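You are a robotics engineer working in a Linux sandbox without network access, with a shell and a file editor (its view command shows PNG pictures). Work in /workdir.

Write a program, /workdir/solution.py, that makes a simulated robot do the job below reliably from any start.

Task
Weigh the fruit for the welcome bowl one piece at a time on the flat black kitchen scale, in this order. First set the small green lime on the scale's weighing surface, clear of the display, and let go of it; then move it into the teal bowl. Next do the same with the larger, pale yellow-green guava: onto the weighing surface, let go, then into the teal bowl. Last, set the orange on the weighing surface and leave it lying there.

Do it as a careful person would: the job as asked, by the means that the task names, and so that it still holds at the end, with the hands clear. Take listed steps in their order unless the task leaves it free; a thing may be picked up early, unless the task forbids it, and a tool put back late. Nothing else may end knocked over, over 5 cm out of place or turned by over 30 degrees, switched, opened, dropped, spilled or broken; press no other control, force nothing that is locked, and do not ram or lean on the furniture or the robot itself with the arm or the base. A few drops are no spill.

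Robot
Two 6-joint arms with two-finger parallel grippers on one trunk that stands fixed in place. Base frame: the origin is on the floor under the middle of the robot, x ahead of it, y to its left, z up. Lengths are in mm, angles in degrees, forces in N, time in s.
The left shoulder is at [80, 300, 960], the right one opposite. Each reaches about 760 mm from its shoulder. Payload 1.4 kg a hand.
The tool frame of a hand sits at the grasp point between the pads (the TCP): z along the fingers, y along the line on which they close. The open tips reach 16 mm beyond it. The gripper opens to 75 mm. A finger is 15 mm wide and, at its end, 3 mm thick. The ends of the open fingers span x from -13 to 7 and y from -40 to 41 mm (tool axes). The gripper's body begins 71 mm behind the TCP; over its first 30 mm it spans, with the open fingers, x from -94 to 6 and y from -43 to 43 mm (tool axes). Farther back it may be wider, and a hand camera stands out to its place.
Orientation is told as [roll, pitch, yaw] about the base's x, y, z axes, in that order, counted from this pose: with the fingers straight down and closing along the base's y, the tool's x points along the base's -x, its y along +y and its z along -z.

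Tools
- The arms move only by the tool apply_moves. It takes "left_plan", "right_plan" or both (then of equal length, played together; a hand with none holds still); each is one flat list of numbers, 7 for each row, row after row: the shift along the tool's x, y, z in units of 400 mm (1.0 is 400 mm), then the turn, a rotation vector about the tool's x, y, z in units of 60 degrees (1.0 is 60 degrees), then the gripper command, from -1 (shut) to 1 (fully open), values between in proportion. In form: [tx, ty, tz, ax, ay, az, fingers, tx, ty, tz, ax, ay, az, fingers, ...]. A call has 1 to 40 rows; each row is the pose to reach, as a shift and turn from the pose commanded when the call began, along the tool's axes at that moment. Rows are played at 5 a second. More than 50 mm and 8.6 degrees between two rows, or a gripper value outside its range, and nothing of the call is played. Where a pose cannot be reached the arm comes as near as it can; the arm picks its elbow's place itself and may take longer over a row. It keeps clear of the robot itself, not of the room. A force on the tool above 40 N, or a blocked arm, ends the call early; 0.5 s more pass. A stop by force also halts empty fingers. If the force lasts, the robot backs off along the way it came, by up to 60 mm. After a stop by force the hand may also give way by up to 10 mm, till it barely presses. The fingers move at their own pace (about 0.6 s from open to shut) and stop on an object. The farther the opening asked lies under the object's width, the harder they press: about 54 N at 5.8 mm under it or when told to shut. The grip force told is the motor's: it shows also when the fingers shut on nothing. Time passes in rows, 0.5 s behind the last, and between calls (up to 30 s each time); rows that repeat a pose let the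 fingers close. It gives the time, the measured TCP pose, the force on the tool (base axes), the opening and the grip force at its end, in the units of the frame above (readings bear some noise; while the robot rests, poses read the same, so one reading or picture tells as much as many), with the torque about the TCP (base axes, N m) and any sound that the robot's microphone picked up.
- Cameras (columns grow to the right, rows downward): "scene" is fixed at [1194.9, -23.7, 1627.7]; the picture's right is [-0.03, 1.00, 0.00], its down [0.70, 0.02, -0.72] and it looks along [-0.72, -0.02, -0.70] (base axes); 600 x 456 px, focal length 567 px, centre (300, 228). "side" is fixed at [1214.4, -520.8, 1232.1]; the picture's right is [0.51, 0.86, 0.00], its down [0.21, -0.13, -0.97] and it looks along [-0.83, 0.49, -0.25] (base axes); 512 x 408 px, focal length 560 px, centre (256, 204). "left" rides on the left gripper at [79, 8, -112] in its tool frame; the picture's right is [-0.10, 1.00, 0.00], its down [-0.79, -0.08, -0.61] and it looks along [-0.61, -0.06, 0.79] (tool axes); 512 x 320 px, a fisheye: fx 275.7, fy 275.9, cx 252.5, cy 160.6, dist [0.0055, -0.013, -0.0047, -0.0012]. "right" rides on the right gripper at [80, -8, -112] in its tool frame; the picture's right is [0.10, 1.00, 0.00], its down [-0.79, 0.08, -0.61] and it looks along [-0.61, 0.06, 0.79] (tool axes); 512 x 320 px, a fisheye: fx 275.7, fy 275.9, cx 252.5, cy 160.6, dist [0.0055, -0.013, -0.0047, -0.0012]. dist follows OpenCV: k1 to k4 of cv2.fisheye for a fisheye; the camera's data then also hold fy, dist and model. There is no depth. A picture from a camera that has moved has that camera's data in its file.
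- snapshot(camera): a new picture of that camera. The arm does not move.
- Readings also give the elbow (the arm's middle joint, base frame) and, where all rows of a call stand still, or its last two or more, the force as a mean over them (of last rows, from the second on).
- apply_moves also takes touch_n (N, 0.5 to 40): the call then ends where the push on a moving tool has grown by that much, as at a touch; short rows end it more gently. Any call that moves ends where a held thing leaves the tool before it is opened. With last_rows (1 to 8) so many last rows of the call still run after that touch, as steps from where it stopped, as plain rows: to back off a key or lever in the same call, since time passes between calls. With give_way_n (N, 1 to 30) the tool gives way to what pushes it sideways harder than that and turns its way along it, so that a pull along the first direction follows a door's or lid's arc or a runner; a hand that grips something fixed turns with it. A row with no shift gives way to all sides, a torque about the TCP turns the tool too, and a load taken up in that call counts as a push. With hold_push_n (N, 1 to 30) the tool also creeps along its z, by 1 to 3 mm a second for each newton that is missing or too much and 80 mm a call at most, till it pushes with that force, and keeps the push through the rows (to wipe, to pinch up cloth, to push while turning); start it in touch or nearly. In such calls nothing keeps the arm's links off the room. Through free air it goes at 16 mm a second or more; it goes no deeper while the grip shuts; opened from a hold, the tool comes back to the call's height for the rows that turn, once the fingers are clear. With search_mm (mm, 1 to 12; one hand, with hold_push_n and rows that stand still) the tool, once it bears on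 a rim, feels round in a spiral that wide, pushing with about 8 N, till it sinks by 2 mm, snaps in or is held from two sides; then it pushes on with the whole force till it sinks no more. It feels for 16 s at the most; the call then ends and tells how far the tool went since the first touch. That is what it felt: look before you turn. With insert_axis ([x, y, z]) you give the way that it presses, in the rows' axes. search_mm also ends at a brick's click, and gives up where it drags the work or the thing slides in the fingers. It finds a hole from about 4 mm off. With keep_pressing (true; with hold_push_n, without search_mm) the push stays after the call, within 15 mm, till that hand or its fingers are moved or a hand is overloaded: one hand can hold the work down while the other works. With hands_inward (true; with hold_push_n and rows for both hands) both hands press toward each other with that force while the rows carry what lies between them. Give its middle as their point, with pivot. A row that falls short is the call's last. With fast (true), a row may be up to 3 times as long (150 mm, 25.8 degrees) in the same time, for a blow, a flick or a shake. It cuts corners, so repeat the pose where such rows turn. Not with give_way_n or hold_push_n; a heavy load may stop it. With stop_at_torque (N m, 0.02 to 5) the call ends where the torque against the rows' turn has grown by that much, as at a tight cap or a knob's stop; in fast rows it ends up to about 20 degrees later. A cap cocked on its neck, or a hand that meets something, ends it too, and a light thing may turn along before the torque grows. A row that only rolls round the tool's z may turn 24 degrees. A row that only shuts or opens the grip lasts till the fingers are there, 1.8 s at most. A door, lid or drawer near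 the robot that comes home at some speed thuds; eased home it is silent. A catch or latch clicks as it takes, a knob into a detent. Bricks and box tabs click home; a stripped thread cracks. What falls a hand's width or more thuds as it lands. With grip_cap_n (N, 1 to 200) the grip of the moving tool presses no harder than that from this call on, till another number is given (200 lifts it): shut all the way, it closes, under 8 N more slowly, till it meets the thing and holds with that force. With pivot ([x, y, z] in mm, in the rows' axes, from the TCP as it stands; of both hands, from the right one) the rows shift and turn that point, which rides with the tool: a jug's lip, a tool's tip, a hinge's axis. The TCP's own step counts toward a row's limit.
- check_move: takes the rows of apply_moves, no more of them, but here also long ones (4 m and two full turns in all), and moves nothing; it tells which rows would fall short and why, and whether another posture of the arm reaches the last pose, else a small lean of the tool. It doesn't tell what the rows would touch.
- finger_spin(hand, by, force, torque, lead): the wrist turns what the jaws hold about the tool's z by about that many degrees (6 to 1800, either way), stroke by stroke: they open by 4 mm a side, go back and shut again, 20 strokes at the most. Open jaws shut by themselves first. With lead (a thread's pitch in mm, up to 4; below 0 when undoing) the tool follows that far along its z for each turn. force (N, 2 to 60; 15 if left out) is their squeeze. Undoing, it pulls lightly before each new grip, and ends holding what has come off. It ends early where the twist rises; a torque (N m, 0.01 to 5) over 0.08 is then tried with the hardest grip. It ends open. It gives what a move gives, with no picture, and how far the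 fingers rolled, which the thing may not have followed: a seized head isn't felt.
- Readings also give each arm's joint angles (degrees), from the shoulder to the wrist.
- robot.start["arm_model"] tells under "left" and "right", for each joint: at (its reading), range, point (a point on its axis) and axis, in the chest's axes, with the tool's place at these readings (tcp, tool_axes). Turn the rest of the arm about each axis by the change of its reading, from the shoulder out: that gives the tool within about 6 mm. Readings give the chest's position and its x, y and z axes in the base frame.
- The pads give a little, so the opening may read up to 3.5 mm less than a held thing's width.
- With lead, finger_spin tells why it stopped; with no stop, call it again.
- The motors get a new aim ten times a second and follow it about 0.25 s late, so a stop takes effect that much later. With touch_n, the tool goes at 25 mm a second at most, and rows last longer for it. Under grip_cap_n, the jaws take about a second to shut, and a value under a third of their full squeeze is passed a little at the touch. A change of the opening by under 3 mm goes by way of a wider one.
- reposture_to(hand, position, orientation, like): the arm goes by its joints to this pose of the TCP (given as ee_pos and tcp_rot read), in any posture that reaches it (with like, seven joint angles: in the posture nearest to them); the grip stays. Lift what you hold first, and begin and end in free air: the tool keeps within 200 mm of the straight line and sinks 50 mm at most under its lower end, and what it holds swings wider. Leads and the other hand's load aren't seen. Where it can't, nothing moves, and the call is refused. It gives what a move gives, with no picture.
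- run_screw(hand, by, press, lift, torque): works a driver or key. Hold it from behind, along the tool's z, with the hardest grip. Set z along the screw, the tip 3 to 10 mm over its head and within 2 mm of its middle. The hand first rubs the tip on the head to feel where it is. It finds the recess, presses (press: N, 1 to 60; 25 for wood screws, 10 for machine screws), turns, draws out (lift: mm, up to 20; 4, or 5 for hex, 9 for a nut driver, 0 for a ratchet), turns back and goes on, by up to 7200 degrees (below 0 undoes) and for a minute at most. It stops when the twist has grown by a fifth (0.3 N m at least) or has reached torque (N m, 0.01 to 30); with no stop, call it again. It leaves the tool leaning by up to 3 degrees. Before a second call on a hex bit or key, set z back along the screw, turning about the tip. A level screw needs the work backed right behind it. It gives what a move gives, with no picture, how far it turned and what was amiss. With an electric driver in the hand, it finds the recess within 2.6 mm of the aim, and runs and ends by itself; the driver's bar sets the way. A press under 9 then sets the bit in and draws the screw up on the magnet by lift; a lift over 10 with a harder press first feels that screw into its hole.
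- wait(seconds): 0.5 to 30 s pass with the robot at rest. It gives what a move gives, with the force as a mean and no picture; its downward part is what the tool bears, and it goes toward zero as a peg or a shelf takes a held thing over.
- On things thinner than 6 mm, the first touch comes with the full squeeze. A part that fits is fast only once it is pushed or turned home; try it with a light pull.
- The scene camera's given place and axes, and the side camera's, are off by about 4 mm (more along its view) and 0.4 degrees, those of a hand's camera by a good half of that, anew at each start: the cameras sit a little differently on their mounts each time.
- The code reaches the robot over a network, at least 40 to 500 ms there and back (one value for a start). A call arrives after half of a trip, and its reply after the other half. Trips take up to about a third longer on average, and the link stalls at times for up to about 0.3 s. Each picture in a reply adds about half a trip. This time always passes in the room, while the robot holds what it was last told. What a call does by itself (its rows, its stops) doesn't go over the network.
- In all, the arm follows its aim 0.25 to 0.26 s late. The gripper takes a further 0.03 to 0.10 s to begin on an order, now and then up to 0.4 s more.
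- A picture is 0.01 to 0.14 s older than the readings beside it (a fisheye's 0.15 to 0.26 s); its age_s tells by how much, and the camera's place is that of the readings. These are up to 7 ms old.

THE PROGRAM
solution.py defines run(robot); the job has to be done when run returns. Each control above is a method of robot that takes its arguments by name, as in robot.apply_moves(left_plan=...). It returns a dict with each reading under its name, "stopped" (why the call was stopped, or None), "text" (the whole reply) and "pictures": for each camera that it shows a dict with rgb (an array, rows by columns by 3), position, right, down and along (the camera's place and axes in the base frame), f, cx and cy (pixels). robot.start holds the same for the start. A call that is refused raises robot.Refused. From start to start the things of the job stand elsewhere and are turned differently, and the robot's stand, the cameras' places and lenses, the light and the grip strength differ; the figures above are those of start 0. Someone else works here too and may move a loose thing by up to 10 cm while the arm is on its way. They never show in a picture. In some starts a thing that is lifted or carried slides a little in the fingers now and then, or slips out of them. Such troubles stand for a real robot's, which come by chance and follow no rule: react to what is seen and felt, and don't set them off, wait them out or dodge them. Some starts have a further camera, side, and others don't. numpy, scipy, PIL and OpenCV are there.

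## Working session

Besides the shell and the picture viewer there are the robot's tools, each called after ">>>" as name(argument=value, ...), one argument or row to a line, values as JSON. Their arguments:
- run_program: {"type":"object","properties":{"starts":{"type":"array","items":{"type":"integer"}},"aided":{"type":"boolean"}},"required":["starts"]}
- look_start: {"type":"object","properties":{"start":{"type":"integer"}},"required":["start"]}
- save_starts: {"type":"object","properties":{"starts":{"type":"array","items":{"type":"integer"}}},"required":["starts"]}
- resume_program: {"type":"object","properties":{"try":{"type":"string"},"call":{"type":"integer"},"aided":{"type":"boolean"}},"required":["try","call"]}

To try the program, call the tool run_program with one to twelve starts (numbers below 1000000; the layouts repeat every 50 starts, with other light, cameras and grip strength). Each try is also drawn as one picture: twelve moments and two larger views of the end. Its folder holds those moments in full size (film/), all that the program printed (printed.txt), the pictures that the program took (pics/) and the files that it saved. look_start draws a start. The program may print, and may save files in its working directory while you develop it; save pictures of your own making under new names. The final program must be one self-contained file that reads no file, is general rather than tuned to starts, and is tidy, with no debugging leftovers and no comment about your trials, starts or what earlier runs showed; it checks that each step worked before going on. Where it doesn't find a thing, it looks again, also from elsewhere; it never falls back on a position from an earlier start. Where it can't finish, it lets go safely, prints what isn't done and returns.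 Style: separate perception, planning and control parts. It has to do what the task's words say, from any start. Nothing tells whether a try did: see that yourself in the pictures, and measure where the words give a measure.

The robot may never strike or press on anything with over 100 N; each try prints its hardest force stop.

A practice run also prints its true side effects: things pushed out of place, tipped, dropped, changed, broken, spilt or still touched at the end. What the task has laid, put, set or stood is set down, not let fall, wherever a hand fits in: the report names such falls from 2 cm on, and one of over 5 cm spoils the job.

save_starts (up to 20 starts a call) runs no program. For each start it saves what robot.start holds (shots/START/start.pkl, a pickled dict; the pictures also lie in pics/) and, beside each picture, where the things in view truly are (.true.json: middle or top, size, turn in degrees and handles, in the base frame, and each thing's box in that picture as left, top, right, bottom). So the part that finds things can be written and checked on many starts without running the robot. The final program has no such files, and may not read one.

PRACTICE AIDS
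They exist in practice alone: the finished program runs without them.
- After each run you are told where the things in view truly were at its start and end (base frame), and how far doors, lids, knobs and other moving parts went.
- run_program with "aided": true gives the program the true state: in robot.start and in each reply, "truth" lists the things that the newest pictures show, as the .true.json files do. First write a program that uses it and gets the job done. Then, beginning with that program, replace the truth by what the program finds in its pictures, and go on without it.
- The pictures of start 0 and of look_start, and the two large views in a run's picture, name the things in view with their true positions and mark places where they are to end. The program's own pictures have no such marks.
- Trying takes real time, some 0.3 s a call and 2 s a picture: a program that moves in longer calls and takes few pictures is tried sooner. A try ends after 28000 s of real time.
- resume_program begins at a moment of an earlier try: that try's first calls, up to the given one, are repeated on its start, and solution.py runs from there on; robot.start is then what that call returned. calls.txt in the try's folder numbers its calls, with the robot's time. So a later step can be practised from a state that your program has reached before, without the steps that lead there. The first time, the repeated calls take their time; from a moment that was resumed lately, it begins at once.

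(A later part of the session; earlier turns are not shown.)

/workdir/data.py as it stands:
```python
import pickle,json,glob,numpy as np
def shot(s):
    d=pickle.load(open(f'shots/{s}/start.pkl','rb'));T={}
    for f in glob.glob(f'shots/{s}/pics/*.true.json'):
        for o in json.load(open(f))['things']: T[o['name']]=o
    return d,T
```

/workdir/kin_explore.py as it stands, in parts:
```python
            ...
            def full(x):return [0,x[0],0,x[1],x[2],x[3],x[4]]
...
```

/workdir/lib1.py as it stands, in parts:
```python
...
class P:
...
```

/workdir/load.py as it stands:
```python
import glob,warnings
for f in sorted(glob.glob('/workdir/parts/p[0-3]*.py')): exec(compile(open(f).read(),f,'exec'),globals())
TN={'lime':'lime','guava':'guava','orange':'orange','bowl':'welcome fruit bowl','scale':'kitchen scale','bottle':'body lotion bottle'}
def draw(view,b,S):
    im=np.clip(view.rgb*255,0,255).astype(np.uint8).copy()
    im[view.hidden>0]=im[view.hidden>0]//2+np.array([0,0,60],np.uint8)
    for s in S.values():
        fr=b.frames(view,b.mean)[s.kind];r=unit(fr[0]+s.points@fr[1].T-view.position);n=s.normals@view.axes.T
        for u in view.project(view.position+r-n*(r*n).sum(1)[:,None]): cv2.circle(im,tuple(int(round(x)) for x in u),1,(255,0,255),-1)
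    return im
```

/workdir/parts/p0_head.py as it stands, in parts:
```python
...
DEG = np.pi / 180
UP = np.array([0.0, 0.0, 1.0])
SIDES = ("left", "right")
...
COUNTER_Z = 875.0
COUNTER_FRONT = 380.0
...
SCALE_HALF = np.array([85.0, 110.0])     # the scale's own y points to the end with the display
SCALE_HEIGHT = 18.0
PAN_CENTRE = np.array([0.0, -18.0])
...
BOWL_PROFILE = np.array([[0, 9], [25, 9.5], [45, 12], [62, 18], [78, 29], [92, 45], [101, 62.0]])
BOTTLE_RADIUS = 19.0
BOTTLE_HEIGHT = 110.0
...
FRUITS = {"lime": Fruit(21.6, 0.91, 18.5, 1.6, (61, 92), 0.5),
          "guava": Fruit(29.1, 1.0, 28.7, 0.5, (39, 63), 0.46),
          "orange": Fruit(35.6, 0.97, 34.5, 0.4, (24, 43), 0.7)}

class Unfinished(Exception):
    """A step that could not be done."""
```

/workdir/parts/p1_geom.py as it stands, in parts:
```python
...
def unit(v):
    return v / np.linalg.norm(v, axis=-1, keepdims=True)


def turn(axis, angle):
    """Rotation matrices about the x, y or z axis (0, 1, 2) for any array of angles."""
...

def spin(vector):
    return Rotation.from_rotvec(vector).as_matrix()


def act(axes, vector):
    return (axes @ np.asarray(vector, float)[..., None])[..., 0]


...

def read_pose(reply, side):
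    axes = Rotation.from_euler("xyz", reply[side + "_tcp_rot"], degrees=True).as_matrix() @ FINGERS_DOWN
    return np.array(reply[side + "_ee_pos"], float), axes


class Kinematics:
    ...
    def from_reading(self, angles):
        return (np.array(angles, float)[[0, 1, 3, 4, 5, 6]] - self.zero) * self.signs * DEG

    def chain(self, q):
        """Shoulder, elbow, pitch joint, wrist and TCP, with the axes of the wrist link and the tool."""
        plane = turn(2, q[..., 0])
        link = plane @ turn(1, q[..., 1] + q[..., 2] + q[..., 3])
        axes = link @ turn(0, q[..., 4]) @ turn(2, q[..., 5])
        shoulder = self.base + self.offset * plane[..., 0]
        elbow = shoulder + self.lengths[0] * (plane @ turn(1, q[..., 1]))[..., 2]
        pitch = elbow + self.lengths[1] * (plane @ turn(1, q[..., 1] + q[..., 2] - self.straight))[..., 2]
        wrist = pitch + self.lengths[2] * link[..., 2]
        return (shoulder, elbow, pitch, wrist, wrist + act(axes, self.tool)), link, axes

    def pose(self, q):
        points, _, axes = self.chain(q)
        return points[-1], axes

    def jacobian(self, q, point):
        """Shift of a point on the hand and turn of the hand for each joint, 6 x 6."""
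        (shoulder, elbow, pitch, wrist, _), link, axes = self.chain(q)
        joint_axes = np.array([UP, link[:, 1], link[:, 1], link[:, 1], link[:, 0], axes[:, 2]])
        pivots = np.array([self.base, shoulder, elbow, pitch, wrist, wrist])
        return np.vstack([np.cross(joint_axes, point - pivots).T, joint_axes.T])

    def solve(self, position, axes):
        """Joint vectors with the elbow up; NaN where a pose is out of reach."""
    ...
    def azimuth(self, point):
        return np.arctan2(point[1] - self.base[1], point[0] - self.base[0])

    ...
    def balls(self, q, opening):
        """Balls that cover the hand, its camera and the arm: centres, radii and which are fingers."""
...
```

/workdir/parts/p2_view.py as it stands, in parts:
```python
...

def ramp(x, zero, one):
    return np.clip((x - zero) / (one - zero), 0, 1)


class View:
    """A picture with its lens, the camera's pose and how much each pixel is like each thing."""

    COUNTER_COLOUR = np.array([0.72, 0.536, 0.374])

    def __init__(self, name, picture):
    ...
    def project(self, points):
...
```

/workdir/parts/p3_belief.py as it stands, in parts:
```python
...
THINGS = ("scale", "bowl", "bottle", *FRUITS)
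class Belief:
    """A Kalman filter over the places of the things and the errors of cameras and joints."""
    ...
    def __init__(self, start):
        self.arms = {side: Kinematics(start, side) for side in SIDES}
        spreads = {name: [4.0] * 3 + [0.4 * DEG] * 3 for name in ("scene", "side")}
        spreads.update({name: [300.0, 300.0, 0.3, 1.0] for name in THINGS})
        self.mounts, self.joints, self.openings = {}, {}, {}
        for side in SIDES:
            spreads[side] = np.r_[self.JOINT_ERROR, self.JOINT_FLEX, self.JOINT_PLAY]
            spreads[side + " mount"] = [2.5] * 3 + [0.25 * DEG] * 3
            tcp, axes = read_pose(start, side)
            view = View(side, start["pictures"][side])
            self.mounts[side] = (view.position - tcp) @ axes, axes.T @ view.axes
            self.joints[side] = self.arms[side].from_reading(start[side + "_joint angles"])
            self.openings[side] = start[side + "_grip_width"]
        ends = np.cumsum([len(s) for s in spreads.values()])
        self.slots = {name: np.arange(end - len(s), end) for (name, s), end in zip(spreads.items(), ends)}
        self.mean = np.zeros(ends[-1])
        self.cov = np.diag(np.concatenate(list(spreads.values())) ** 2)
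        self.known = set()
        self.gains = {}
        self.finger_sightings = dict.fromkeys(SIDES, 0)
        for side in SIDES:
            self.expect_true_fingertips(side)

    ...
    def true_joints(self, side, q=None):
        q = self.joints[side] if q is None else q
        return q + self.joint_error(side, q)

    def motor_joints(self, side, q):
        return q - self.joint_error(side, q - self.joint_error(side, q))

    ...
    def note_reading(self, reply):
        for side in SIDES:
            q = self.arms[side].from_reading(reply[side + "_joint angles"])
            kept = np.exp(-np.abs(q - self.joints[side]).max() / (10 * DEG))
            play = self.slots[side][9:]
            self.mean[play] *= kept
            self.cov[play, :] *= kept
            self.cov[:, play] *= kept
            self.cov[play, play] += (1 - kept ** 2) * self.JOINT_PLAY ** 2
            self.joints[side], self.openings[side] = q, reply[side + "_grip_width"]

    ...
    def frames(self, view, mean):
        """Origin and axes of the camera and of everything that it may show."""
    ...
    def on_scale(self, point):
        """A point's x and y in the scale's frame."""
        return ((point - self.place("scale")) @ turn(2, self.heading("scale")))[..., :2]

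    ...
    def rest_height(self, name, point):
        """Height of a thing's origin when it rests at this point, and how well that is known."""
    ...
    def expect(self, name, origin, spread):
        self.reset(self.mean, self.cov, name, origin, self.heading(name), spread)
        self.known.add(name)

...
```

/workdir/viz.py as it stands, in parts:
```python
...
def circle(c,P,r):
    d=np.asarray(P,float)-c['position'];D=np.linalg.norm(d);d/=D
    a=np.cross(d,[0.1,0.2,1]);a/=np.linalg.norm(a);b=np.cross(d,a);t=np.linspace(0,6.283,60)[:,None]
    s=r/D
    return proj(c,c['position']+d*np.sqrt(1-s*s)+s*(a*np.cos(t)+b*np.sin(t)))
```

```bash
cd /workdir && python - <<'E'
from data import shot
import numpy as np
for s in range(35):
    d,T=shot(s)
    if s<2: print({k:{a:b for a,b in v.items() if a not in('name','box')} for k,v in T.items() if k in('gift basket','rose wine bottle')}, list(T))
    f=lambda n:np.round(T[n]['centre'][:2]).astype(int).tolist() if n in T else None
    print(s,'L',f('lime'),'G',f('guava'),'O',f('orange'),'S',f('kitchen scale'),'B',f('welcome fruit bowl'),'bt',f('body lotion bottle'),'bk',f('gift basket'),'w',f('rose wine bottle'))
E
```

```text
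{'gift basket': {'centre': [700.0, 429.0, 897.0], 'size': [240.0, 170.0, 45.0], 'yaw': 94.0, 'tilt': 0, 'foot_top_z': [875.0, 920.0]}, 'rose wine bottle': {'centre': [648.0, -522.0, 1036.0], 'size': [87.0, 87.0, 322.0], 'yaw': 122.0, 'tilt': 0, 'foot_top_z': [875.0, 1197.0]}} ['lime', 'kitchen scale pan', 'welcome fruit bowl', 'guava', 'orange', 'kitchen scale tare button', 'body lotion bottle', 'kitchen scale', 'gift basket', 'rose wine bottle']
0 L [522, 175] G [596, -195] O [484, -252] S [500, 9] B [716, 14] bt [620, 180] bk [700, 429] w [648, -522]
{'gift basket': {'centre': [670.0, 450.0, 897.0], 'size': [240.0, 170.0, 45.0], 'yaw': 94.0, 'tilt': 0, 'foot_top_z': [875.0, 920.0]}, 'rose wine bottle': {'centre': [648.0, -472.0, 1036.0], 'size': [87.0, 87.0, 322.0], 'yaw': 122.0, 'tilt': 0, 'foot_top_z': [875.0, 1197.0]}} ['lime', 'kitchen scale pan', 'welcome fruit bowl', 'guava', 'orange', 'kitchen scale tare button', 'kitchen scale', 'body lotion bottle', 'gift basket', 'rose wine bottle']
1 L [516, 208] G [632, -227] O [483, -142] S [470, 30] B [719, 70] bt [620, 230] bk [670, 450] w [648, -472]
2 L [498, 269] G [740, -206] O [620, -213] S [500, 10] B [701, 20] bt [620, 180] bk [700, 430] w [648, -522]
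3 L [518, 217] G [748, -280] O [547, -275] S [535, 30] B [735, 30] bt [620, 230] bk None w [648, -472]
4 L [514, 265] G [767, -204] O [449, -187] S [520, 30] B [742, 52] bt [620, 230] bk [720, 450] w [648, -472]
5 L [431, 179] G [706, -360] O [514, -269] S [531, -70] B [749, -18] bt [620, 130] bk [731, 350] w [648, -572]
6 L [511, 172] G [610, -317] O [690, -215] S [532, -20] B [732, -20] bt [620, 180] bk [732, 400] w [648, -522]
7 L [478, 280] G [828, -212] O [444, -169] S [542, 30] B [742, 30] bt [620, 230] bk None w [648, -472]
8 L [495, 244] G [621, -266] O [515, -206] S [500, -10] B [734, -23] bt [620, 230] bk [700, 410] w [648, -472]
9 L [481, 346] G [805, -192] O [454, -233] S [536, 30] B [736, 30] bt [620, 230] bk None w [648, -472]
10 L [548, 272] G [773, -115] O [555, -170] S [500, 52] B [700, 52] bt [620, 230] bk [700, 472] w [648, -472]
11 L [509, 246] G [775, -332] O [562, -345] S [527, -70] B [738, -16] bt [620, 130] bk [727, 350] w None
12 L [541, 283] G [746, -272] O [590, -152] S [539, 30] B [739, 30] bt [620, 230] bk None w [648, -472]
13 L [439, 228] G [717, -286] O [537, -268] S [500, -64] B [742, -43] bt [620, 180] bk [700, 356] w [648, -522]
14 L [526, 174] G [653, -278] O [480, -229] S [500, 1] B [747, 46] bt [620, 230] bk [700, 421] w [648, -472]
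15 L [505, 267] G [670, -259] O [554, -276] S [500, -38] B [747, -80] bt [620, 130] bk [700, 382] w None
16 L [592, 298] G [685, -156] O [538, -155] S [500, 75] B [700, 75] bt [620, 230] bk [700, 495] w [648, -472]
17 L [519, 235] G [555, -196] O [445, -243] S [500, -18] B [730, -27] bt [620, 230] bk [700, 402] w [648, -472]
18 L [430, 98] G [672, -322] O [502, -372] S [500, -105] B [739, -87] bt [620, 130] bk [700, 315] w None
19 L [459, 310] G [653, -201] O [547, -281] S [500, 8] B [700, 8] bt [620, 180] bk [700, 428] w [648, -522]
20 L [514, 223] G [681, -239] O [436, -302] S [500, -56] B [729, -8] bt [620, 180] bk [700, 364] w [648, -522]
21 L [578, 221] G [728, -295] O [573, -353] S [500, -24] B [742, -105] bt [620, 130] bk [700, 396] w None
22 L [451, 195] G [814, -234] O [592, -295] S [530, -70] B [732, -44] bt [620, 130] bk [730, 350] w [648, -572]
23 L [494, 236] G [731, -251] O [483, -268] S [500, -67] B [741, -48] bt [620, 180] bk [700, 353] w [648, -522]
24 L [415, 256] G [789, -263] O [590, -269] S [500, -9] B [711, -35] bt [620, 230] bk [700, 411] w [648, -472]
25 L [616, 259] G [719, -263] O [587, -254] S [544, -20] B [744, -20] bt [620, 180] bk None w [648, -522]
26 L [441, 284] G [689, -222] O [496, -326] S [472, -20] B [693, -28] bt [620, 180] bk [672, 400] w [648, -522]
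27 L [555, 116] G [808, -313] O [653, -365] S [500, -122] B [717, -140] bt [620, 130] bk [700, 298] w None
28 L [525, 154] G [687, -255] O [482, -271] S [500, -17] B [747, -21] bt [620, 230] bk [700, 403] w [648, -472]
29 L [488, 257] G [681, -224] O [474, -275] S [500, 21] B [700, 21] bt [620, 180] bk [700, 441] w [648, -522]
30 L [533, 321] G [704, -140] O [486, -191] S [469, 30] B [669, 30] bt [620, 230] bk [669, 450] w [648, -472]
31 L [456, 164] G [790, -175] O [480, -280] S [500, 0] B [742, -12] bt [620, 230] bk [700, 420] w [648, -472]
32 L [554, 269] G [620, -261] O [455, -167] S [545, 30] B [745, 30] bt [620, 230] bk None w [648, -472]
33 L [498, 137] G [662, -221] O [468, -204] S [468, -20] B [718, -4] bt [620, 180] bk [668, 400] w [648, -522]
34 L [544, 196] G [697, -175] O [511, -226] S [500, -13] B [738, 37] bt [620, 230] bk [700, 407] w [648, -472]
```

View /workdir/start0/pics/000_scene.png

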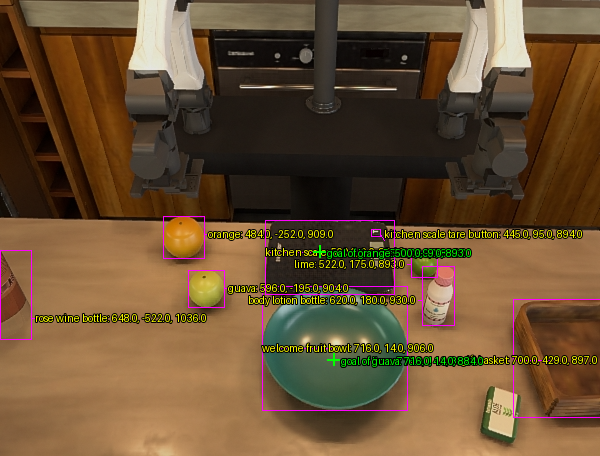

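```bash
cd /workdir && python - <<'E'
from load import *
import pickle
np.set_printoptions(suppress=True,linewidth=200,precision=2)
for s in (1,2):
    L=pickle.load(open(f'runs/006_start{s}/log.pkl','rb'));b=Belief(L[-1][2])
    for tag,cam,snap,last in L[:-1:2]:
        if cam not in SIDES: continue
        k=b.arms[cam];q=k.from_reading(last[cam+'_joint angles']);p,R=k.pose(q);p2,R2=read_pose(last,cam)
        print(tag.ljust(22),p2-p,Rotation.from_matrix(R2@R.T).as_rotvec(degrees=True),(k.solve(p2,R2)-q)/DEG)
print(last['text']);print(last['right_joint angles'],last['right_ee_pos'],k.offset,k.base,b.arms['right'].low/DEG,b.arms['right'].high/DEG)
E
cat kin_explore.py
```

```text
right 0 330 5 0        [-0.06  0.44  0.05] [ 0.02 -0.    0.  ] [ 0.06 -0.01  0.    0.01 -0.01  0.06]
right 30 480 25 0      [ 0.06 -0.13  0.51] [ 0.   0.  -0.1] [-0.01  0.1  -0.3   0.2   0.04  0.08]
right 32 560 40 0      [0.33 0.1  0.75] [0.01 0.   0.06] [-0.02  0.54 -1.21  0.66 -0.07 -0.06]
right 28 690 62 -25    [0.45 0.12 0.23] [ 0.01 -0.05 -0.1 ] [0.01  nan  nan  nan 0.09 0.06]
right 5 450 25 0       [0.25 0.23 0.42] [-0.03 -0.    0.01] [ 0.04  0.15 -0.34  0.19  0.04  0.01]
left 25 380 10 0       [ 0.25 -0.07  0.19] [ 0.07 -0.01  0.  ] [-0.04  0.08 -0.16  0.08 -0.08 -0.04]
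left 30 480 25 30      [ 0.5  -0.14  0.28] [-0.03 -0.04  0.08] [ 0.01  0.17 -0.34  0.12 -0.03 -0.06]
left 28 640 52 0       [ 0.37 -0.12  0.01] [-0.   -0.01 -0.01] [ 0.01  0.45 -0.87  0.42  0.01  0.02]
left 14 600 45 0       [0.44 0.23 0.77] [-0.01 -0.06  0.02] [0.03  nan  nan  nan 0.   0.02]
right 0 330 5 0        [-0.13  0.1  -0.33] [-0.08  0.1  -0.01] [0.06 0.05 0.02 0.04 0.09 0.06]
right 30 480 25 0      [ 0.01 -0.2  -0.69] [-0.06  0.06  0.08] [-0.02 -0.    0.15 -0.07 -0.02 -0.1 ]
right 32 560 40 0      [-0.21 -0.23  0.24] [-0.02 -0.02 -0.06] [ 0.01 -0.13  0.18 -0.05  0.07  0.03]
right 28 690 62 -25    [ 0.11 -0.17 -0.39] [-0.04 -0.02 -0.08] [ 0.   -0.18  0.45 -0.27  0.08  0.04]
right 5 450 25 0       [-0.25  0.01  0.42] [ 0.04  0.   -0.06] [-0.01 -0.02 -0.07  0.09 -0.01  0.07]
left 25 380 10 0       [-0.38 -0.44 -0.15] [-0.04  0.01 -0.01] [-0.06 -0.09  0.16 -0.07  0.03 -0.06]
left 30 480 25 30      [-0.48 -0.07 -0.11] [ 0.   -0.11 -0.05] [-0.06 -0.33  0.62 -0.38 -0.06  0.02]
left 28 640 52 0       [-0.25 -0.39 -0.57] [ 0.05 -0.03 -0.05] [-0.06 -0.92  1.99 -1.07 -0.06  0.03]
left 14 600 45 0       [-0.44  0.04  0.28] [-0.05 -0.01 -0.04] [ 0.01 -1.05  2.04 -1.01  0.07  0.  ]
time_s: 34.3
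left_ee_pos: [615.5, 95.8, 1062.7]
left_tcp_rot: [-1.7, -48.0, -18.2]
left_wrist_force: [-3.6, 0.8, 0.3]
left_moment: [-0.04, -0.09, 0.03]
left_grip_width: 75.1
left_gripper_force: 0.2
left_joint angles: [20.0, 53.8, 0.0, 16.3, 61.9, 89.7, 1.2]
left_elbow: [279.8, 220.1, 1117.7]
left hand out of reach, approached as far as the arm can: row 4 (row 4: the arm can't take that pose from this posture; short by 10.0 mm and 1.0 degrees)
right_ee_pos: [308.2, -298.2, 1017.0]
right_tcp_rot: [0.5, 0.2, 0.0]
right_wrist_force: [3.5, 0.4, 0.9]
right_moment: [0.05, -0.01, -0.05]
right_grip_width: 74.9
right_gripper_force: 0.0
right_joint angles: [0.1, 5.1, 0.0, 90.9, 84.2, 89.5, 0.0]
right_elbow: [104.7, -299.4, 1223.2]
left joints allow a turn about the tool's z of: [120.0, -120.0]
chest position: [0.1, -0.1, 960.1]
chest axes: [[1.0, 0.0, 0.0], [0.0, 1.0, 0.0], [0.0, 0.0, 1.0]]
stops so far: 2, the hardest at 40 N
[0.1, 5.1, 0.0, 90.9, 84.2, 89.5, 0.0] [308.2, -298.2, 1017.0] 20.00024999843751 [ 60.1 299.9 960.1] [-148.  -88.    2.  -88.  -88. -118.] [173. 118. 175.  88.  88. 118.]
import pickle,numpy as np
from scipy.spatial.transform import Rotation as Rot
from scipy.optimize import minimize
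d=pickle.load(open('shots/0/start.pkl','rb'))
m=d['arm_model']['right']
def fk(q):
    R=np.eye(3);t=np.zeros(3)
    for i in [0,1,3,4,5,6]:
        a=np.array(m['axis'][i]);p=np.array(m['point'][i])
        r=Rot.from_rotvec(a/np.linalg.norm(a)*np.radians(q[i]-m['at'][i])).as_matrix()
        t=t+R@(p-r@p);R=R@r
    return R@np.array(m['tcp'])+t+[0,0,960],R@np.array(m['tool_axes']).T
def pts(w,cam=True):
    P=[]
    for s in(-1,1):
        for x in(-13,7):P.append([x,s*(w/2+3),16])
        for x in(-80,12):P.append([x,s*(w/2+20),-45]);P.append([x,s*(w/2+20),-56])
        for x in(-94,6):P.append([x,s*43,-71]);P.append([x,s*43,-101])
    P=np.array(P);r=np.zeros(len(P))
    if cam:P=np.vstack([P,[88,-9,-124]]);r=np.append(r,17)
    return P,r
for cam in(True,False):
  for margin in (3,8):
    for off in ([0,0,0],[0,0,10]):
      for zc,w in((904,75),):
        best=None
        for q6 in (0,45,-45,90,-90,115,-115):
            def full(x):return [0,x[0],0,x[1],x[2],x[3],x[4]]
            def c(x):
                p,R=fk(full(x));return p+R@off
            P,r=pts(w,cam)
            res=minimize(lambda x:-np.hypot(c(x)[0]-60,c(x)[1]+300)/10,[70,30,20,90,q6],bounds=[(-88,118),(14,175),(-88,88),(2,178),(-116,116)],
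              constraints=[dict(type='eq',fun=lambda x:c(x)[2]-zc),dict(type='ineq',fun=lambda x:(lambda p,R:(p+P@R.T)[:,2]-r-875-margin)(*fk(full(x))))],method='SLSQP')
            p,R=fk(full(res.x))
            if res.success:print(cam,margin,off,q6,'reach %.0f'%(-res.fun*10),res.x.round(),'tilt %.0f'%np.degrees(np.arccos(-R[2,2])),'yincl %.0f'%np.degrees(np.arcsin(R[2,1])))
```

```bash
cd /workdir && python - <<'E'
p='parts/p1_geom.py';s=open(p).read()
s=s.replace('''    def chain(self, q):''','''    def read(self, reply):
        """The motors' joint vector, refined by the finer reading of the TCP."""
        q = self.from_reading(reply[self.side + "_joint angles"])
        tcp = self.pose(q)[0]
        slopes = self.jacobian(q, tcp)[:3]
        return q + slopes.T @ np.linalg.solve(slopes @ slopes.T + 1e4 * np.eye(3), reply[self.side + "_ee_pos"] - tcp)

    def chain(self, q):''')
s=s.replace('''def spin(vector):''','''def ramp(x, zero, one):
    return np.clip((x - zero) / (one - zero), 0, 1)


def ease(t):
    return t * t * (3 - 2 * t)


def spin(vector):''')
s=s.replace('''def act(axes, vector):''','''def angle_between(axes, other):
    return np.arccos(np.clip(((axes * other).sum((-1, -2)) - 1) / 2, -1, 1))


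def act(axes, vector):''')
s=s.replace('''def read_pose(reply''','''def hand_axes(heading, tilt, roll):
    """Tool axes with the fingers leaning by tilt from straight down toward the heading."""
    return turn(2, heading) @ turn(1, np.pi - tilt) @ turn(2, roll)


def read_pose(reply''')
open(p,'w').write(s)
p='parts/p2_view.py';s=open(p).read()
s=s.replace('''def ramp(x, zero, one):
    return np.clip((x - zero) / (one - zero), 0, 1)


''','')
open(p,'w').write(s)
p='parts/p3_belief.py';s=open(p).read()
s=s.replace('''self.arms[side].from_reading(start[side + "_joint angles"])''','self.arms[side].read(start)')
s=s.replace('''self.arms[side].from_reading(reply[side + "_joint angles"])''','self.arms[side].read(reply)')
open(p,'w').write(s)
p='parts/p0_head.py';s=open(p).read()
s=s.replace('''BOTTLE_RADIUS = 19.0''','''BOWL_OUTSIDE = np.array([[105, 62], [97, 41], [84, 21], [66, 8], [45, 0], [0, 0.0]])
BOTTLE_RADIUS = 19.0''')
s=s.replace('''class Unfinished(Exception):
    """A step that could not be done."""
''','''FULL_OPENING = 75.0


class Setback(Exception):
    """Something went otherwise than planned; the step is begun anew."""


class Unfinished(Exception):
    """A step that can't be done."""
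''').replace('''0.7)}


FULL_OPENING''','''0.7)}
FULL_OPENING''')
open(p,'w').write(s)
E
cat > parts/p4_plan.py <<'E'
# ======================================================================================
# Planning
# ======================================================================================

def bowl_distances():
    """Distance from the bowl's wall for each mm of height (rows) and radius (columns)."""
    free = np.ones((300, 300), np.uint8)
    cv2.fillPoly(free, [np.vstack([BOWL_PROFILE, BOWL_OUTSIDE]).round().astype(np.int32)], 0)
    return cv2.distanceTransform(free, cv2.DIST_L2, cv2.DIST_MASK_PRECISE)


class Room:
    """The counter and the known things on it as obstacles."""

    BOWL_DISTANCES = bowl_distances()

    def __init__(self, belief, without=()):
        self.belief = belief
        self.places = {name: belief.place(name) for name in belief.known - set(without)}

    def to_surfaces(self, points):
        distance = np.hypot(np.maximum(COUNTER_FRONT - points[..., 0], 0), np.maximum(points[..., 2] - COUNTER_Z, 0))
        if "scale" in self.places:
            beside = np.linalg.norm(np.maximum(np.abs(self.belief.on_scale(points)) - SCALE_HALF, 0), axis=-1)
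            distance = np.minimum(distance, np.hypot(beside, np.maximum(points[..., 2] - COUNTER_Z - SCALE_HEIGHT, 0)))
        return distance

    def to_things(self, points):
        distance = np.full(points.shape[:-1], 200.0)
        for name, place in self.places.items():
            across = np.hypot(points[..., 0] - place[0], points[..., 1] - place[1])
            over = points[..., 2] - place[2]
            if name == "bowl":
                apart = self.BOWL_DISTANCES[tuple(np.clip(v + 0.5, 0, 299).astype(int) for v in (over, across))]
            elif name == "bottle":
                apart = np.hypot(np.maximum(across - BOTTLE_RADIUS, 0), np.maximum(over - BOTTLE_HEIGHT, 0)) - 8
            elif name in FRUITS:
                apart = np.hypot(across, over) - FRUITS[name].radius - 2
            else:
                continue
            distance = np.minimum(distance, apart)
        return distance

    def to_all(self, points):
        return np.minimum(self.to_surfaces(points), self.to_things(points))

    def arm_gap(self, side, q, opening):
        """How clear an arm is of everything. Fingers may come closer to the surfaces than the rest."""
        centres, radii, is_finger = self.belief.arms[side].balls(q, opening)
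        surfaces = self.to_surfaces(centres) - radii
        surfaces = np.where(is_finger, 3 * surfaces, surfaces)
        return np.minimum(surfaces, self.to_things(centres) - radii).min(-1)


@dataclass
class Hold:
    """A fruit in a hand."""
    name: str
    offset: np.ndarray       # its middle in the tool frame
    upright: np.ndarray      # the direction that was up when it lay, in the tool frame


@dataclass
class Stance:
    """How a hand stands at a fruit to take it or to let go of it."""
    side: str
    centre: np.ndarray       # of the fruit
    axes: np.ndarray
    offset: np.ndarray       # the fruit's middle in the tool frame
    way: np.ndarray          # from where the hand comes
    opening: float
    cost: float

    def pose(self, back):
        return self.centre - self.axes @ self.offset + back * self.way, self.axes


class Planner:
    """Finds stances and routes for the arms, in true joint angles."""

    LEAST_BEND = 10 * DEG    # a straighter elbow doesn't hold its place
    LEAST_GAP = 4.0
    ROUTE_GAP = 30.0
    PICK_STAND_OFF = 100.0
    PUT_STAND_OFF = 55.0
    TILTS = np.array([0, 10, 20, 25, 30, 35, 40, 44, 48, 51, 54, 57, 60]) * DEG
    YAWS = np.arange(-36, 37, 12) * DEG
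    ROLLS = np.array([-90, -60, -40, -20, 0, 20, 40, 60, 90]) * DEG
    RISE = np.array([0, -1, 0, 1, 0, 0])    # the joints' motion that lifts the hand without turning it

    def __init__(self, belief):
        self.belief = belief

    def joints(self, side, tcp, axes):
        """Joint vectors for poses and the elbow's bend, which is zero where the arm can't take them."""
        arm = self.belief.arms[side]
        q = arm.solve(tcp, axes)
        motor = self.belief.motor_joints(side, q)
        within = ((motor > arm.low + 3 * DEG) & (motor < arm.high - 3 * DEG)).all(-1)
        return np.nan_to_num(q), np.where(within, np.minimum(q[..., 2], motor[..., 2]) - arm.straight, 0)

    def strain(self, gap, bend):
        """The cost of coming close to things and of stretching the arm."""
        cost = 30 * ramp(gap, 22, self.LEAST_GAP) ** 2 + 20 * ramp(bend, 30 * DEG, self.LEAST_BEND) ** 2
        return np.where((gap >= self.LEAST_GAP) & (bend >= self.LEAST_BEND), cost, np.inf)

    def stance(self, side, name, room, spots, offsets, opening, upright, carried):
        """The best stance for any of the spots and offsets, both rows of x, y, z and cost, or None."""
        tilt, yaw, roll = (a.ravel() for a in np.meshgrid(self.TILTS, self.YAWS, self.ROLLS))
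        axes = hand_axes(self.belief.arms[side].azimuth(spots[0]) + yaw, tilt, roll)
        turn_cost = 3 * (yaw / (30 * DEG)) ** 2 + 4 * (roll / (90 * DEG)) ** 2 + 30 * axes[:, 2, 1] ** 2
        turn_cost += ((tilt - 25 * DEG) / (25 * DEG)) ** 2
        if upright is not None:
            turn_cost += 25 * (1 - axes[:, 2] @ upright)
        spot, offset, pose = (a.ravel() for a in np.indices((len(spots), len(offsets), len(axes))))
        tcp = spots[spot, :3] - act(axes[pose], offsets[offset, :3])
        q, bend = self.joints(side, tcp, axes[pose])
        base_cost = turn_cost[pose] + spots[spot, 3] + offsets[offset, 3]
        order = np.flatnonzero(bend >= self.LEAST_BEND)
        order = order[np.argsort(base_cost[order] + self.strain(100, bend[order]))]
        best = None
        for batch in np.array_split(order, len(order) // 1000 + 1):
            if not len(batch) or best is not None and base_cost[batch[0]] + self.strain(100, bend[batch[0]]) > best.cost:
                break
            costs = base_cost[batch] + self.strain(room.arm_gap(side, q[batch], opening), bend[batch])
            for k, least in zip(batch[np.argsort(costs)[:25]], np.sort(costs)):
                if least >= (np.inf if best is None else best.cost):
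                    break
                for rise in (0.3, 0.6, 0.9) if carried else (0.0, 0.3):
                    way = unit(rise * UP - (1 - rise) * axes[pose[k], :, 2])
                    option = Stance(side, spots[spot[k], :3].copy(), axes[pose[k]], offsets[offset[k], :3], way, opening,
                                    base_cost[k] + rise)
                    option.cost += self.way_strain(option, name if carried else None, room)
                    if option.cost < (np.inf if best is None else best.cost):
                        best = option
        return best

    def way_strain(self, stance, carried, room):
        back = np.linspace(0, self.PUT_STAND_OFF if carried else self.PICK_STAND_OFF, 8)
        tcp, axes = stance.pose(back[:, None])
        q, bend = self.joints(stance.side, tcp, axes)
        gap = room.arm_gap(stance.side, q, stance.opening)
        if carried:
            fruit_gap = room.to_all(tcp + axes @ stance.offset) - FRUITS[carried].radius
            gap = np.minimum(gap, fruit_gap + np.maximum(26 - 0.45 * back, 4))
        return float(self.strain(gap.min(), bend.min()))

    def pick(self, side, name, upright=None, without=()):
        """A stance to take a fruit where it lies."""
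        fruit = FRUITS[name]
        tips = max(0.0, 23 - fruit.height)
        offsets = np.array([[-3, 0, tips, 0], [0, 0, tips + 4, 4], [2, 0, 8, 12]], float)
        return self.stance(side, name, Room(self.belief, [name, *without]), np.r_[self.belief.place(name), 0][None],
                           offsets, min(2 * fruit.radius + 24, FULL_OPENING), upright, carried=False)

    def put(self, side, hold, target):
        """A stance to set a fruit down on the scale, in the bowl or at a place on the counter."""
        fruit, room = FRUITS[hold.name], Room(self.belief, [hold.name])
        spots = self.spots(hold.name, target, room)
        if not len(spots):
            return None
        opening = min(2 * fruit.radius + 16, FULL_OPENING)
        return self.stance(side, hold.name, room, spots, np.r_[hold.offset, 0][None], opening, hold.upright, carried=True)

    def spots(self, name, target, room):
        """Where a fruit's middle may be let go of, as rows of x, y, z and cost."""
        if target == "scale":
            middle = self.belief.place("scale") + turn(2, self.belief.heading("scale"))[:, :2] @ PAN_CENTRE
            rings, heights = {0: 0, 14: 4, 28: 16}, {0: 0}
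        else:
            middle = self.belief.place("bowl")
            rings, heights = {0: 0, 20: 1, 34: 3, 45: 6, 54: 10, 60: 16}, {0: 0, 5: 8, 10: 22}
        spots = []
        for (radius, cost), (height, fall_cost) in itertools.product(rings.items(), heights.items()):
            for angle in np.linspace(0, 2 * np.pi, 1 + radius // 3, endpoint=False):
                point = middle + turn(2, angle)[:, 0] * radius
                spots.append([*point[:2], self.belief.rest_height(name, point)[0] + height, cost + fall_cost])
        spots = np.array(spots)
        others = Room(self.belief, [name, "bowl"])
        return spots[others.to_things(spots[:, :3]) > FRUITS[name].radius + 2]

    def move(self, name, target, without=()):
        """The stance to take a fruit with the arm that can best bring it to the target, or None."""
        options = []
        for side in SIDES:
            first = self.pick(side, name, None, without)
            put = first and self.put(side, Hold(name, first.offset, None), target)
            pick = put and self.pick(side, name, put.axes[2] if target == "scale" else None, without)
            if pick:
                options.append((pick.cost + put.cost, pick))
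        return min(options, key=lambda option: option[0])[1] if options else None

    def viewpoint(self, side, inward, radius, tilt):
        """Joints that hold the hand's camera over the counter; inward is the swing toward the middle."""
        arm = self.belief.arms[side]
        heading = inward * DEG * (1 if side == "right" else -1)
        tcp = arm.base + radius * turn(2, heading)[:, 0]
        tcp[2] = COUNTER_Z + 165
        return arm.solve(tcp, hand_axes(heading, tilt * DEG, 0.0))

    def raised(self, side, height):
        """The present joints with the hand lifted."""
        q = self.belief.true_joints(side)
        arm = self.belief.arms[side]
        return q + self.RISE * height / arm.radius(arm.chain(q)[0][2])

    def route(self, side, goal, hold):
        """A joint path from the present pose that arches as little as keeps it clear."""
        arm, start = self.belief.arms[side], self.belief.true_joints(side)
        room = Room(self.belief, [hold.name] if hold else [])
        progress = np.linspace(0, 1, 31)
        lifts = np.arange(0, 41, 2.0)
        paths = start + np.outer(ease(progress), goal - start)
        paths = paths + lifts[:, None, None] * DEG * np.outer(np.sin(np.pi * progress), self.RISE)
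        motor = np.clip(self.belief.motor_joints(side, paths), arm.low + 2 * DEG, arm.high - 2 * DEG)
        paths = self.belief.true_joints(side, motor)
        gaps = room.arm_gap(side, paths, self.belief.openings[side])
        tcp, axes = arm.pose(paths)
        if hold:
            gaps = np.minimum(gaps, room.to_all(tcp + act(axes, hold.offset)) - FRUITS[hold.name].radius)
        from_ends = [gaps[0, k] + 0.3 * np.linalg.norm((tcp - tcp[0, k])[..., :2], axis=-1) for k in (0, -1)]
        shortfall = np.maximum(np.minimum(self.ROUTE_GAP, np.minimum(*from_ends)) - gaps, 0).max(1)
        return paths[np.argmin(shortfall + 0.6 * lifts)]

    def line(self, side, tcp, axes):
        """A joint path that takes the TCP straight to a pose nearby."""
        arm, start = self.belief.arms[side], self.belief.true_joints(side)
        goal, bend = self.joints(side, tcp, axes)
        if bend < self.LEAST_BEND / 2:
            raise Setback("the pose is out of reach")
        progress = np.linspace(0, 1, 9)[:, None]
        curve = start + (goal - start) * progress
        points, turned = arm.pose(curve)
        straight = arm.solve(points[0] + (tcp - points[0]) * progress, turned)
        return np.where(np.isnan(straight).any(-1, keepdims=True), curve, straight)
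E
cat > load.py <<'E'
import glob,warnings
for f in sorted(glob.glob('/workdir/parts/p[0-4]*.py')): exec(compile(open(f).read(),f,'exec'),globals())
TN={'lime':'lime','guava':'guava','orange':'orange','bowl':'welcome fruit bowl','scale':'kitchen scale','bottle':'body lotion bottle'}
def draw(view,b,S):
    im=np.clip(view.rgb*255,0,255).astype(np.uint8).copy()
    im[view.hidden>0]=im[view.hidden>0]//2+np.array([0,0,60],np.uint8)
    for s in S.values():
        fr=b.frames(view,b.mean)[s.kind];r=unit(fr[0]+s.points@fr[1].T-view.position);n=s.normals@view.axes.T
        for u in view.project(view.position+r-n*(r*n).sum(1)[:,None]): cv2.circle(im,tuple(int(round(x)) for x in u),1,(255,0,255),-1)
    return im
def true_belief(d,T):
    b=Belief(d)
    for n in THINGS:
        if TN[n] in T: b.expect(n,np.array(T[TN[n]]['centre'],float),1.0)
    return b
def show(st,b):
    if st is None: return 'NONE'
    k=b.arms[st.side];q=k.solve(*st.pose(0))
    return '%s t%.0f y%.0f r%.0f b%.0f off%s c%.0f'%(st.side[0],np.arccos(-st.axes[2,2])/DEG,q[4]/DEG,q[5]/DEG,(q[2]-k.straight)/DEG,st.offset.round().astype(int).tolist(),st.cost)
E
cat > t_plan.py <<'E'
from load import *
from data import shot
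import time,sys
for s in (map(int,sys.argv[1:]) if sys.argv[1:] else range(35)):
    d,T=shot(s);b=true_belief(d,T);P=Planner(b);out=[];t=time.time()
    for name,target in (("lime","scale"),("lime","bowl"),("guava","scale"),("guava","bowl"),("orange","scale")):
        st=P.move(name,target);tag=''
        if st is None and name=='guava': st=P.move(name,target,['orange']);tag='!O '
        if st is None:
            st=P.pick('right',name);tag='!! '
        out.append(tag+show(st,b))
        pt=P.put(st.side if st else 'right',Hold(name,st.offset if st else np.array([-3.,0,0]),st.axes[2] if st else None),target)
        if target=='bowl':
            out.append('->'+show(pt,b)+(' R%.0f h%.0f'%(np.linalg.norm((pt.centre-b.place('bowl'))[:2]),pt.centre[2]-b.rest_height(name,pt.centre)[0]) if pt else ''))
            b.expect(name,b.place('bowl'),1)
        else: b.expect(name,pt.centre,1)
    print(s,'%.1fs'%(time.time()-t),' | '.join(out[k] for k in (0,2,3,5,6)))
E
python t_plan.py
```

```text
0 4.4s l t30 y-0 r-0 b75 off[0, 0, 8] c4 | ->l t54 y0 r0 b24 off[0, 0, 8] c61 R34 h10 | r t30 y7 r11 b46 off[-3, 0, 0] c1 | ->l t51 y-1 r-1 b28 off[-3, 0, 0] c61 R60 h10 | r t25 y-0 r-0 b82 off[-3, 0, 0] c0
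1 3.2s l t30 y-0 r-0 b79 off[0, 0, 8] c4 | ->l t57 y12 r8 b15 off[0, 0, 8] c36 R0 h5 | r t35 y0 r0 b42 off[-3, 0, 0] c1 | ->l t48 y10 r9 b26 off[-3, 0, 0] c51 R54 h5 | r t25 y0 r0 b74 off[-3, 0, 0] c0
2 3.9s l t10 y-0 r-0 b57 off[-3, 0, 4] c3 | ->l t51 y0 r0 b16 off[0, 0, 8] c41 R20 h0 | r t54 y-10 r-28 b21 off[0, 0, 4] c45 | ->l t48 y-13 r-12 b22 off[-3, 0, 0] c53 R54 h5 | r t30 y0 r0 b33 off[-3, 0, 0] c0
3 3.4s l t30 y-0 r-0 b79 off[0, 0, 8] c4 | ->l t60 y1 r21 b13 off[0, 0, 8] c73 R34 h10 | r t54 y-10 r-28 b18 off[0, 0, 4] c18 | ->l t54 y-1 r-1 b28 off[-3, 0, 0] c68 R60 h10 | r t30 y0 r0 b70 off[-3, 0, 0] c0
4 3.2s l t30 y-0 r-0 b82 off[0, 0, 8] c4 | ->l t60 y1 r21 b14 off[0, 0, 8] c72 R34 h10 | r t60 y1 r-19 b16 off[2, 0, 8] c49 | ->l t54 y-1 r-1 b29 off[-3, 0, 0] c68 R60 h10 | r t30 y0 r0 b95 off[-3, 0, 0] c0
5 2.8s r t40 y0 r0 b41 off[0, 0, 8] c5 | ->NONE | r t48 y0 r0 b32 off[-3, 0, 0] c3 | ->r t57 y1 r1 b23 off[-3, 0, 0] c76 R60 h10 | r t25 y0 r0 b73 off[-3, 0, 0] c0
6 3.5s l t30 y-0 r-0 b78 off[0, 0, 8] c4 | ->r t60 y10 r-14 b18 off[0, 0, 8] c74 R54 h10 | r t30 y0 r0 b45 off[-3, 0, 0] c0 | ->r t57 y15 r10 b27 off[-3, 0, 0] c67 R54 h10 | r t44 y0 r0 b27 off[-3, 0, 0] c2
7 3.1s l t10 y0 r0 b65 off[-3, 0, 4] c4 | ->NONE | !! NONE | ->l t54 y-1 r-1 b22 off[-3, 0, 0] c71 R60 h10 | r t30 y-0 r-0 b95 off[-3, 0, 0] c0
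8 3.9s l t10 y0 r0 b57 off[-3, 0, 4] c4 | ->r t60 y10 r-14 b17 off[0, 0, 8] c77 R54 h10 | r t30 y-0 r-0 b37 off[-3, 0, 0] c0 | ->r t57 y15 r10 b27 off[-3, 0, 0] c69 R54 h10 | r t25 y-0 r-0 b70 off[-3, 0, 0] c0
9 3.6s l t10 y-0 r-0 b63 off[-3, 0, 4] c4 | ->l t60 y-10 r14 b17 off[0, 0, 8] c76 R54 h10 | !! NONE | ->l t54 y-1 r-1 b28 off[-3, 0, 0] c68 R60 h10 | r t30 y0 r0 b96 off[-3, 0, 0] c0
10 4.7s l t35 y8 r11 b79 off[0, 0, 8] c5 | ->l t51 y0 r0 b28 off[0, 0, 8] c29 R20 h5 | !! NONE | ->l t44 y9 r9 b22 off[-3, 0, 0] c50 R54 h5 | r t30 y-0 r-0 b61 off[-3, 0, 0] c0
11 3.2s l t35 y0 r0 b91 off[0, 0, 8] c4 | ->NONE | r t60 y-11 r-27 b13 off[2, 0, 8] c56 | ->r t57 y15 r10 b21 off[-3, 0, 0] c73 R54 h10 | r t25 y-0 r-0 b55 off[-3, 0, 0] c0
12 3.9s l t35 y-0 r-0 b82 off[0, 0, 8] c5 | ->l t60 y-10 r14 b13 off[0, 0, 8] c82 R54 h10 | r t54 y1 r-19 b20 off[0, 0, 4] c15 | ->l t54 y-1 r-1 b25 off[-3, 0, 0] c69 R60 h10 | r t30 y-0 r-0 b43 off[-3, 0, 0] c0
13 4.5s r t48 y0 r0 b35 off[0, 0, 8] c7 | ->r t60 y-2 r-21 b14 off[0, 0, 8] c80 R45 h10 | r t48 y-9 r-29 b26 off[0, 0, 4] c11 | ->r t54 y1 r1 b27 off[-3, 0, 0] c70 R60 h10 | r t25 y0 r0 b65 off[-3, 0, 0] c0
14 3.2s l t35 y0 r0 b81 off[0, 0, 8] c4 | ->NONE | r t35 y-0 r-0 b31 off[-3, 0, 0] c1 | ->l t54 y-1 r-1 b23 off[-3, 0, 0] c71 R60 h10 | r t25 y-0 r-0 b82 off[-3, 0, 0] c0
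15 3.3s l t10 y-0 r-0 b53 off[-3, 0, 4] c4 | ->r t60 y-1 r-21 b18 off[0, 0, 8] c66 R34 h10 | r t40 y17 r22 b25 off[-3, 0, 0] c8 | ->r t51 y0 r0 b21 off[-3, 0, 0] c66 R60 h10 | r t25 y0 r0 b59 off[-3, 0, 0] c0
16 4.3s l t48 y21 r21 b81 off[-3, 0, 4] c12 | ->l t48 y0 r0 b24 off[0, 0, 8] c22 R20 h5 | r t48 y-10 r-10 b35 off[-3, 0, 0] c3 | ->l t44 y9 r10 b29 off[-3, 0, 0] c44 R54 h5 | r t30 y0 r0 b66 off[-3, 0, 0] c0
17 5.3s l t30 y0 r0 b80 off[0, 0, 8] c4 | ->r t60 y-1 r-21 b19 off[0, 0, 8] c66 R34 h10 | r t20 y0 r0 b44 off[-3, 0, 0] c0 | ->r t51 y1 r1 b20 off[-3, 0, 0] c68 R60 h10 | r t25 y0 r0 b93 off[-3, 0, 0] c0
18 4.2s r t25 y-0 r-0 b36 off[0, 0, 8] c4 | ->r t57 y-1 r-21 b18 off[0, 0, 8] c50 R34 h5 | r t40 y9 r11 b32 off[-3, 0, 0] c2 | ->r t51 y-11 r-9 b23 off[-3, 0, 0] c60 R54 h10 | r t25 y-0 r-0 b76 off[-3, 0, 0] c0
19 6.6s l t10 y-0 r-0 b72 off[-3, 0, 4] c3 | ->l t54 y1 r21 b19 off[0, 0, 8] c45 R34 h5 | r t40 y9 r11 b39 off[-3, 0, 0] c2 | ->l t48 y-1 r-1 b27 off[-3, 0, 0] c57 R60 h10 | r t25 y-0 r-0 b62 off[-3, 0, 0] c0
20 5.2s l t30 y0 r0 b81 off[0, 0, 8] c4 | ->r t60 y10 r-14 b17 off[0, 0, 8] c79 R54 h10 | r t44 y0 r0 b38 off[-3, 0, 0] c2 | ->r t57 y15 r10 b25 off[-3, 0, 0] c69 R54 h10 | r t25 y0 r0 b96 off[-3, 0, 0] c0
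21 4.4s l t40 y0 r0 b76 off[0, 0, 8] c5 | ->r t57 y-1 r-21 b20 off[0, 0, 8] c47 R34 h5 | r t51 y11 r9 b22 off[-3, 0, 0] c10 | ->r t51 y-11 r-9 b25 off[-3, 0, 0] c61 R54 h10 | r t25 y-0 r-0 b49 off[-3, 0, 0] c0
22 4.7s r t44 y-0 r-0 b36 off[0, 0, 8] c6 | ->r t54 y-0 r-0 b20 off[0, 0, 8] c65 R34 h10 | !! NONE | ->r t51 y1 r1 b24 off[-3, 0, 0] c64 R60 h10 | r t25 y-0 r-0 b41 off[-3, 0, 0] c0
23 5.2s l t44 y0 r0 b106 off[0, 0, 8] c5 | ->r t60 y-1 r-21 b13 off[0, 0, 8] c74 R34 h10 | r t51 y-0 r-0 b21 off[-3, 0, 0] c11 | ->r t54 y1 r1 b29 off[-3, 0, 0] c69 R60 h10 | r t25 y-0 r-0 b83 off[-3, 0, 0] c0
24 4.6s r t48 y0 r0 b27 off[0, 0, 8] c7 | ->r t60 y-2 r-21 b24 off[0, 0, 8] c41 R34 h5 | !! NONE | ->r t48 y13 r12 b18 off[-3, 0, 0] c57 R54 h5 | r t25 y0 r0 b41 off[-3, 0, 0] c0
25 3.1s l t48 y30 r32 b65 off[0, 0, 8] c11 | ->NONE | r t48 y-9 r-29 b24 off[0, 0, 4] c12 | ->r t57 y1 r1 b28 off[-3, 0, 0] c73 R60 h10 | r t30 y-0 r-0 b54 off[-3, 0, 0] c0
26 4.5s l t10 y0 r0 b77 off[-3, 0, 4] c3 | ->r t51 y-0 r-0 b26 off[0, 0, 8] c30 R20 h5 | r t44 y0 r0 b30 off[-3, 0, 0] c2 | ->r t48 y13 r12 b31 off[-3, 0, 0] c48 R54 h5 | r t25 y0 r0 b79 off[-3, 0, 0] c0
27 4.4s l t44 y-10 r-10 b79 off[0, 0, 8] c5 | ->r t48 y-0 r-0 b26 off[0, 0, 8] c23 R20 h5 | !! NONE | ->r t44 y1 r1 b33 off[-3, 0, 0] c46 R54 h5 | r t35 y-0 r-0 b27 off[-3, 0, 0] c1
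28 4.5s l t30 y0 r0 b72 off[0, 0, 8] c4 | ->NONE | r t48 y21 r20 b36 off[-3, 0, 0] c5 | ->r t57 y1 r1 b26 off[-3, 0, 0] c74 R60 h10 | r t25 y0 r0 b83 off[-3, 0, 0] c0
29 6.0s l t10 y0 r0 b60 off[-3, 0, 4] c3 | ->l t51 y0 r0 b17 off[0, 0, 8] c39 R20 h0 | r t44 y10 r10 b34 off[-3, 0, 0] c2 | ->l t48 y-13 r-12 b23 off[-3, 0, 0] c53 R54 h5 | r t30 y-0 r-0 b92 off[-3, 0, 0] c0
30 5.9s l t25 y-0 r-0 b68 off[0, 0, 8] c4 | ->l t48 y0 r0 b34 off[0, 0, 8] c21 R20 h5 | r t51 y-11 r-9 b26 off[-3, 0, 0] c8 | ->l t40 y-11 r-13 b23 off[-3, 0, 0] c41 R54 h0 | r t25 y-0 r-0 b78 off[-3, 0, 0] c0
31 4.8s r t40 y-0 r-0 b38 off[0, 0, 8] c5 | ->NONE | !! NONE | ->r t57 y1 r1 b27 off[-3, 0, 0] c73 R60 h10 | r t25 y-0 r-0 b84 off[-3, 0, 0] c0
32 4.2s l t40 y9 r11 b84 off[0, 0, 8] c5 | ->NONE | r t30 y-0 r-0 b38 off[-3, 0, 0] c0 | ->l t57 y-1 r-1 b30 off[-3, 0, 0] c72 R60 h10 | r t30 y-0 r-0 b92 off[-3, 0, 0] c0
33 6.6s l t25 y0 r0 b71 off[0, 0, 8] c4 | ->r t60 y-1 r-21 b23 off[0, 0, 8] c64 R34 h10 | r t40 y-9 r-11 b35 off[-3, 0, 0] c2 | ->r t51 y1 r1 b22 off[-3, 0, 0] c65 R60 h10 | r t25 y-0 r-0 b84 off[-3, 0, 0] c0
34 5.3s l t40 y-9 r-11 b84 off[0, 0, 8] c5 | ->l t60 y2 r21 b17 off[0, 0, 8] c74 R45 h10 | r t51 y-22 r-19 b30 off[-3, 0, 0] c8 | ->l t54 y-1 r-1 b28 off[-3, 0, 0] c69 R60 h10 | r t25 y0 r0 b73 off[-3, 0, 0] c0
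```

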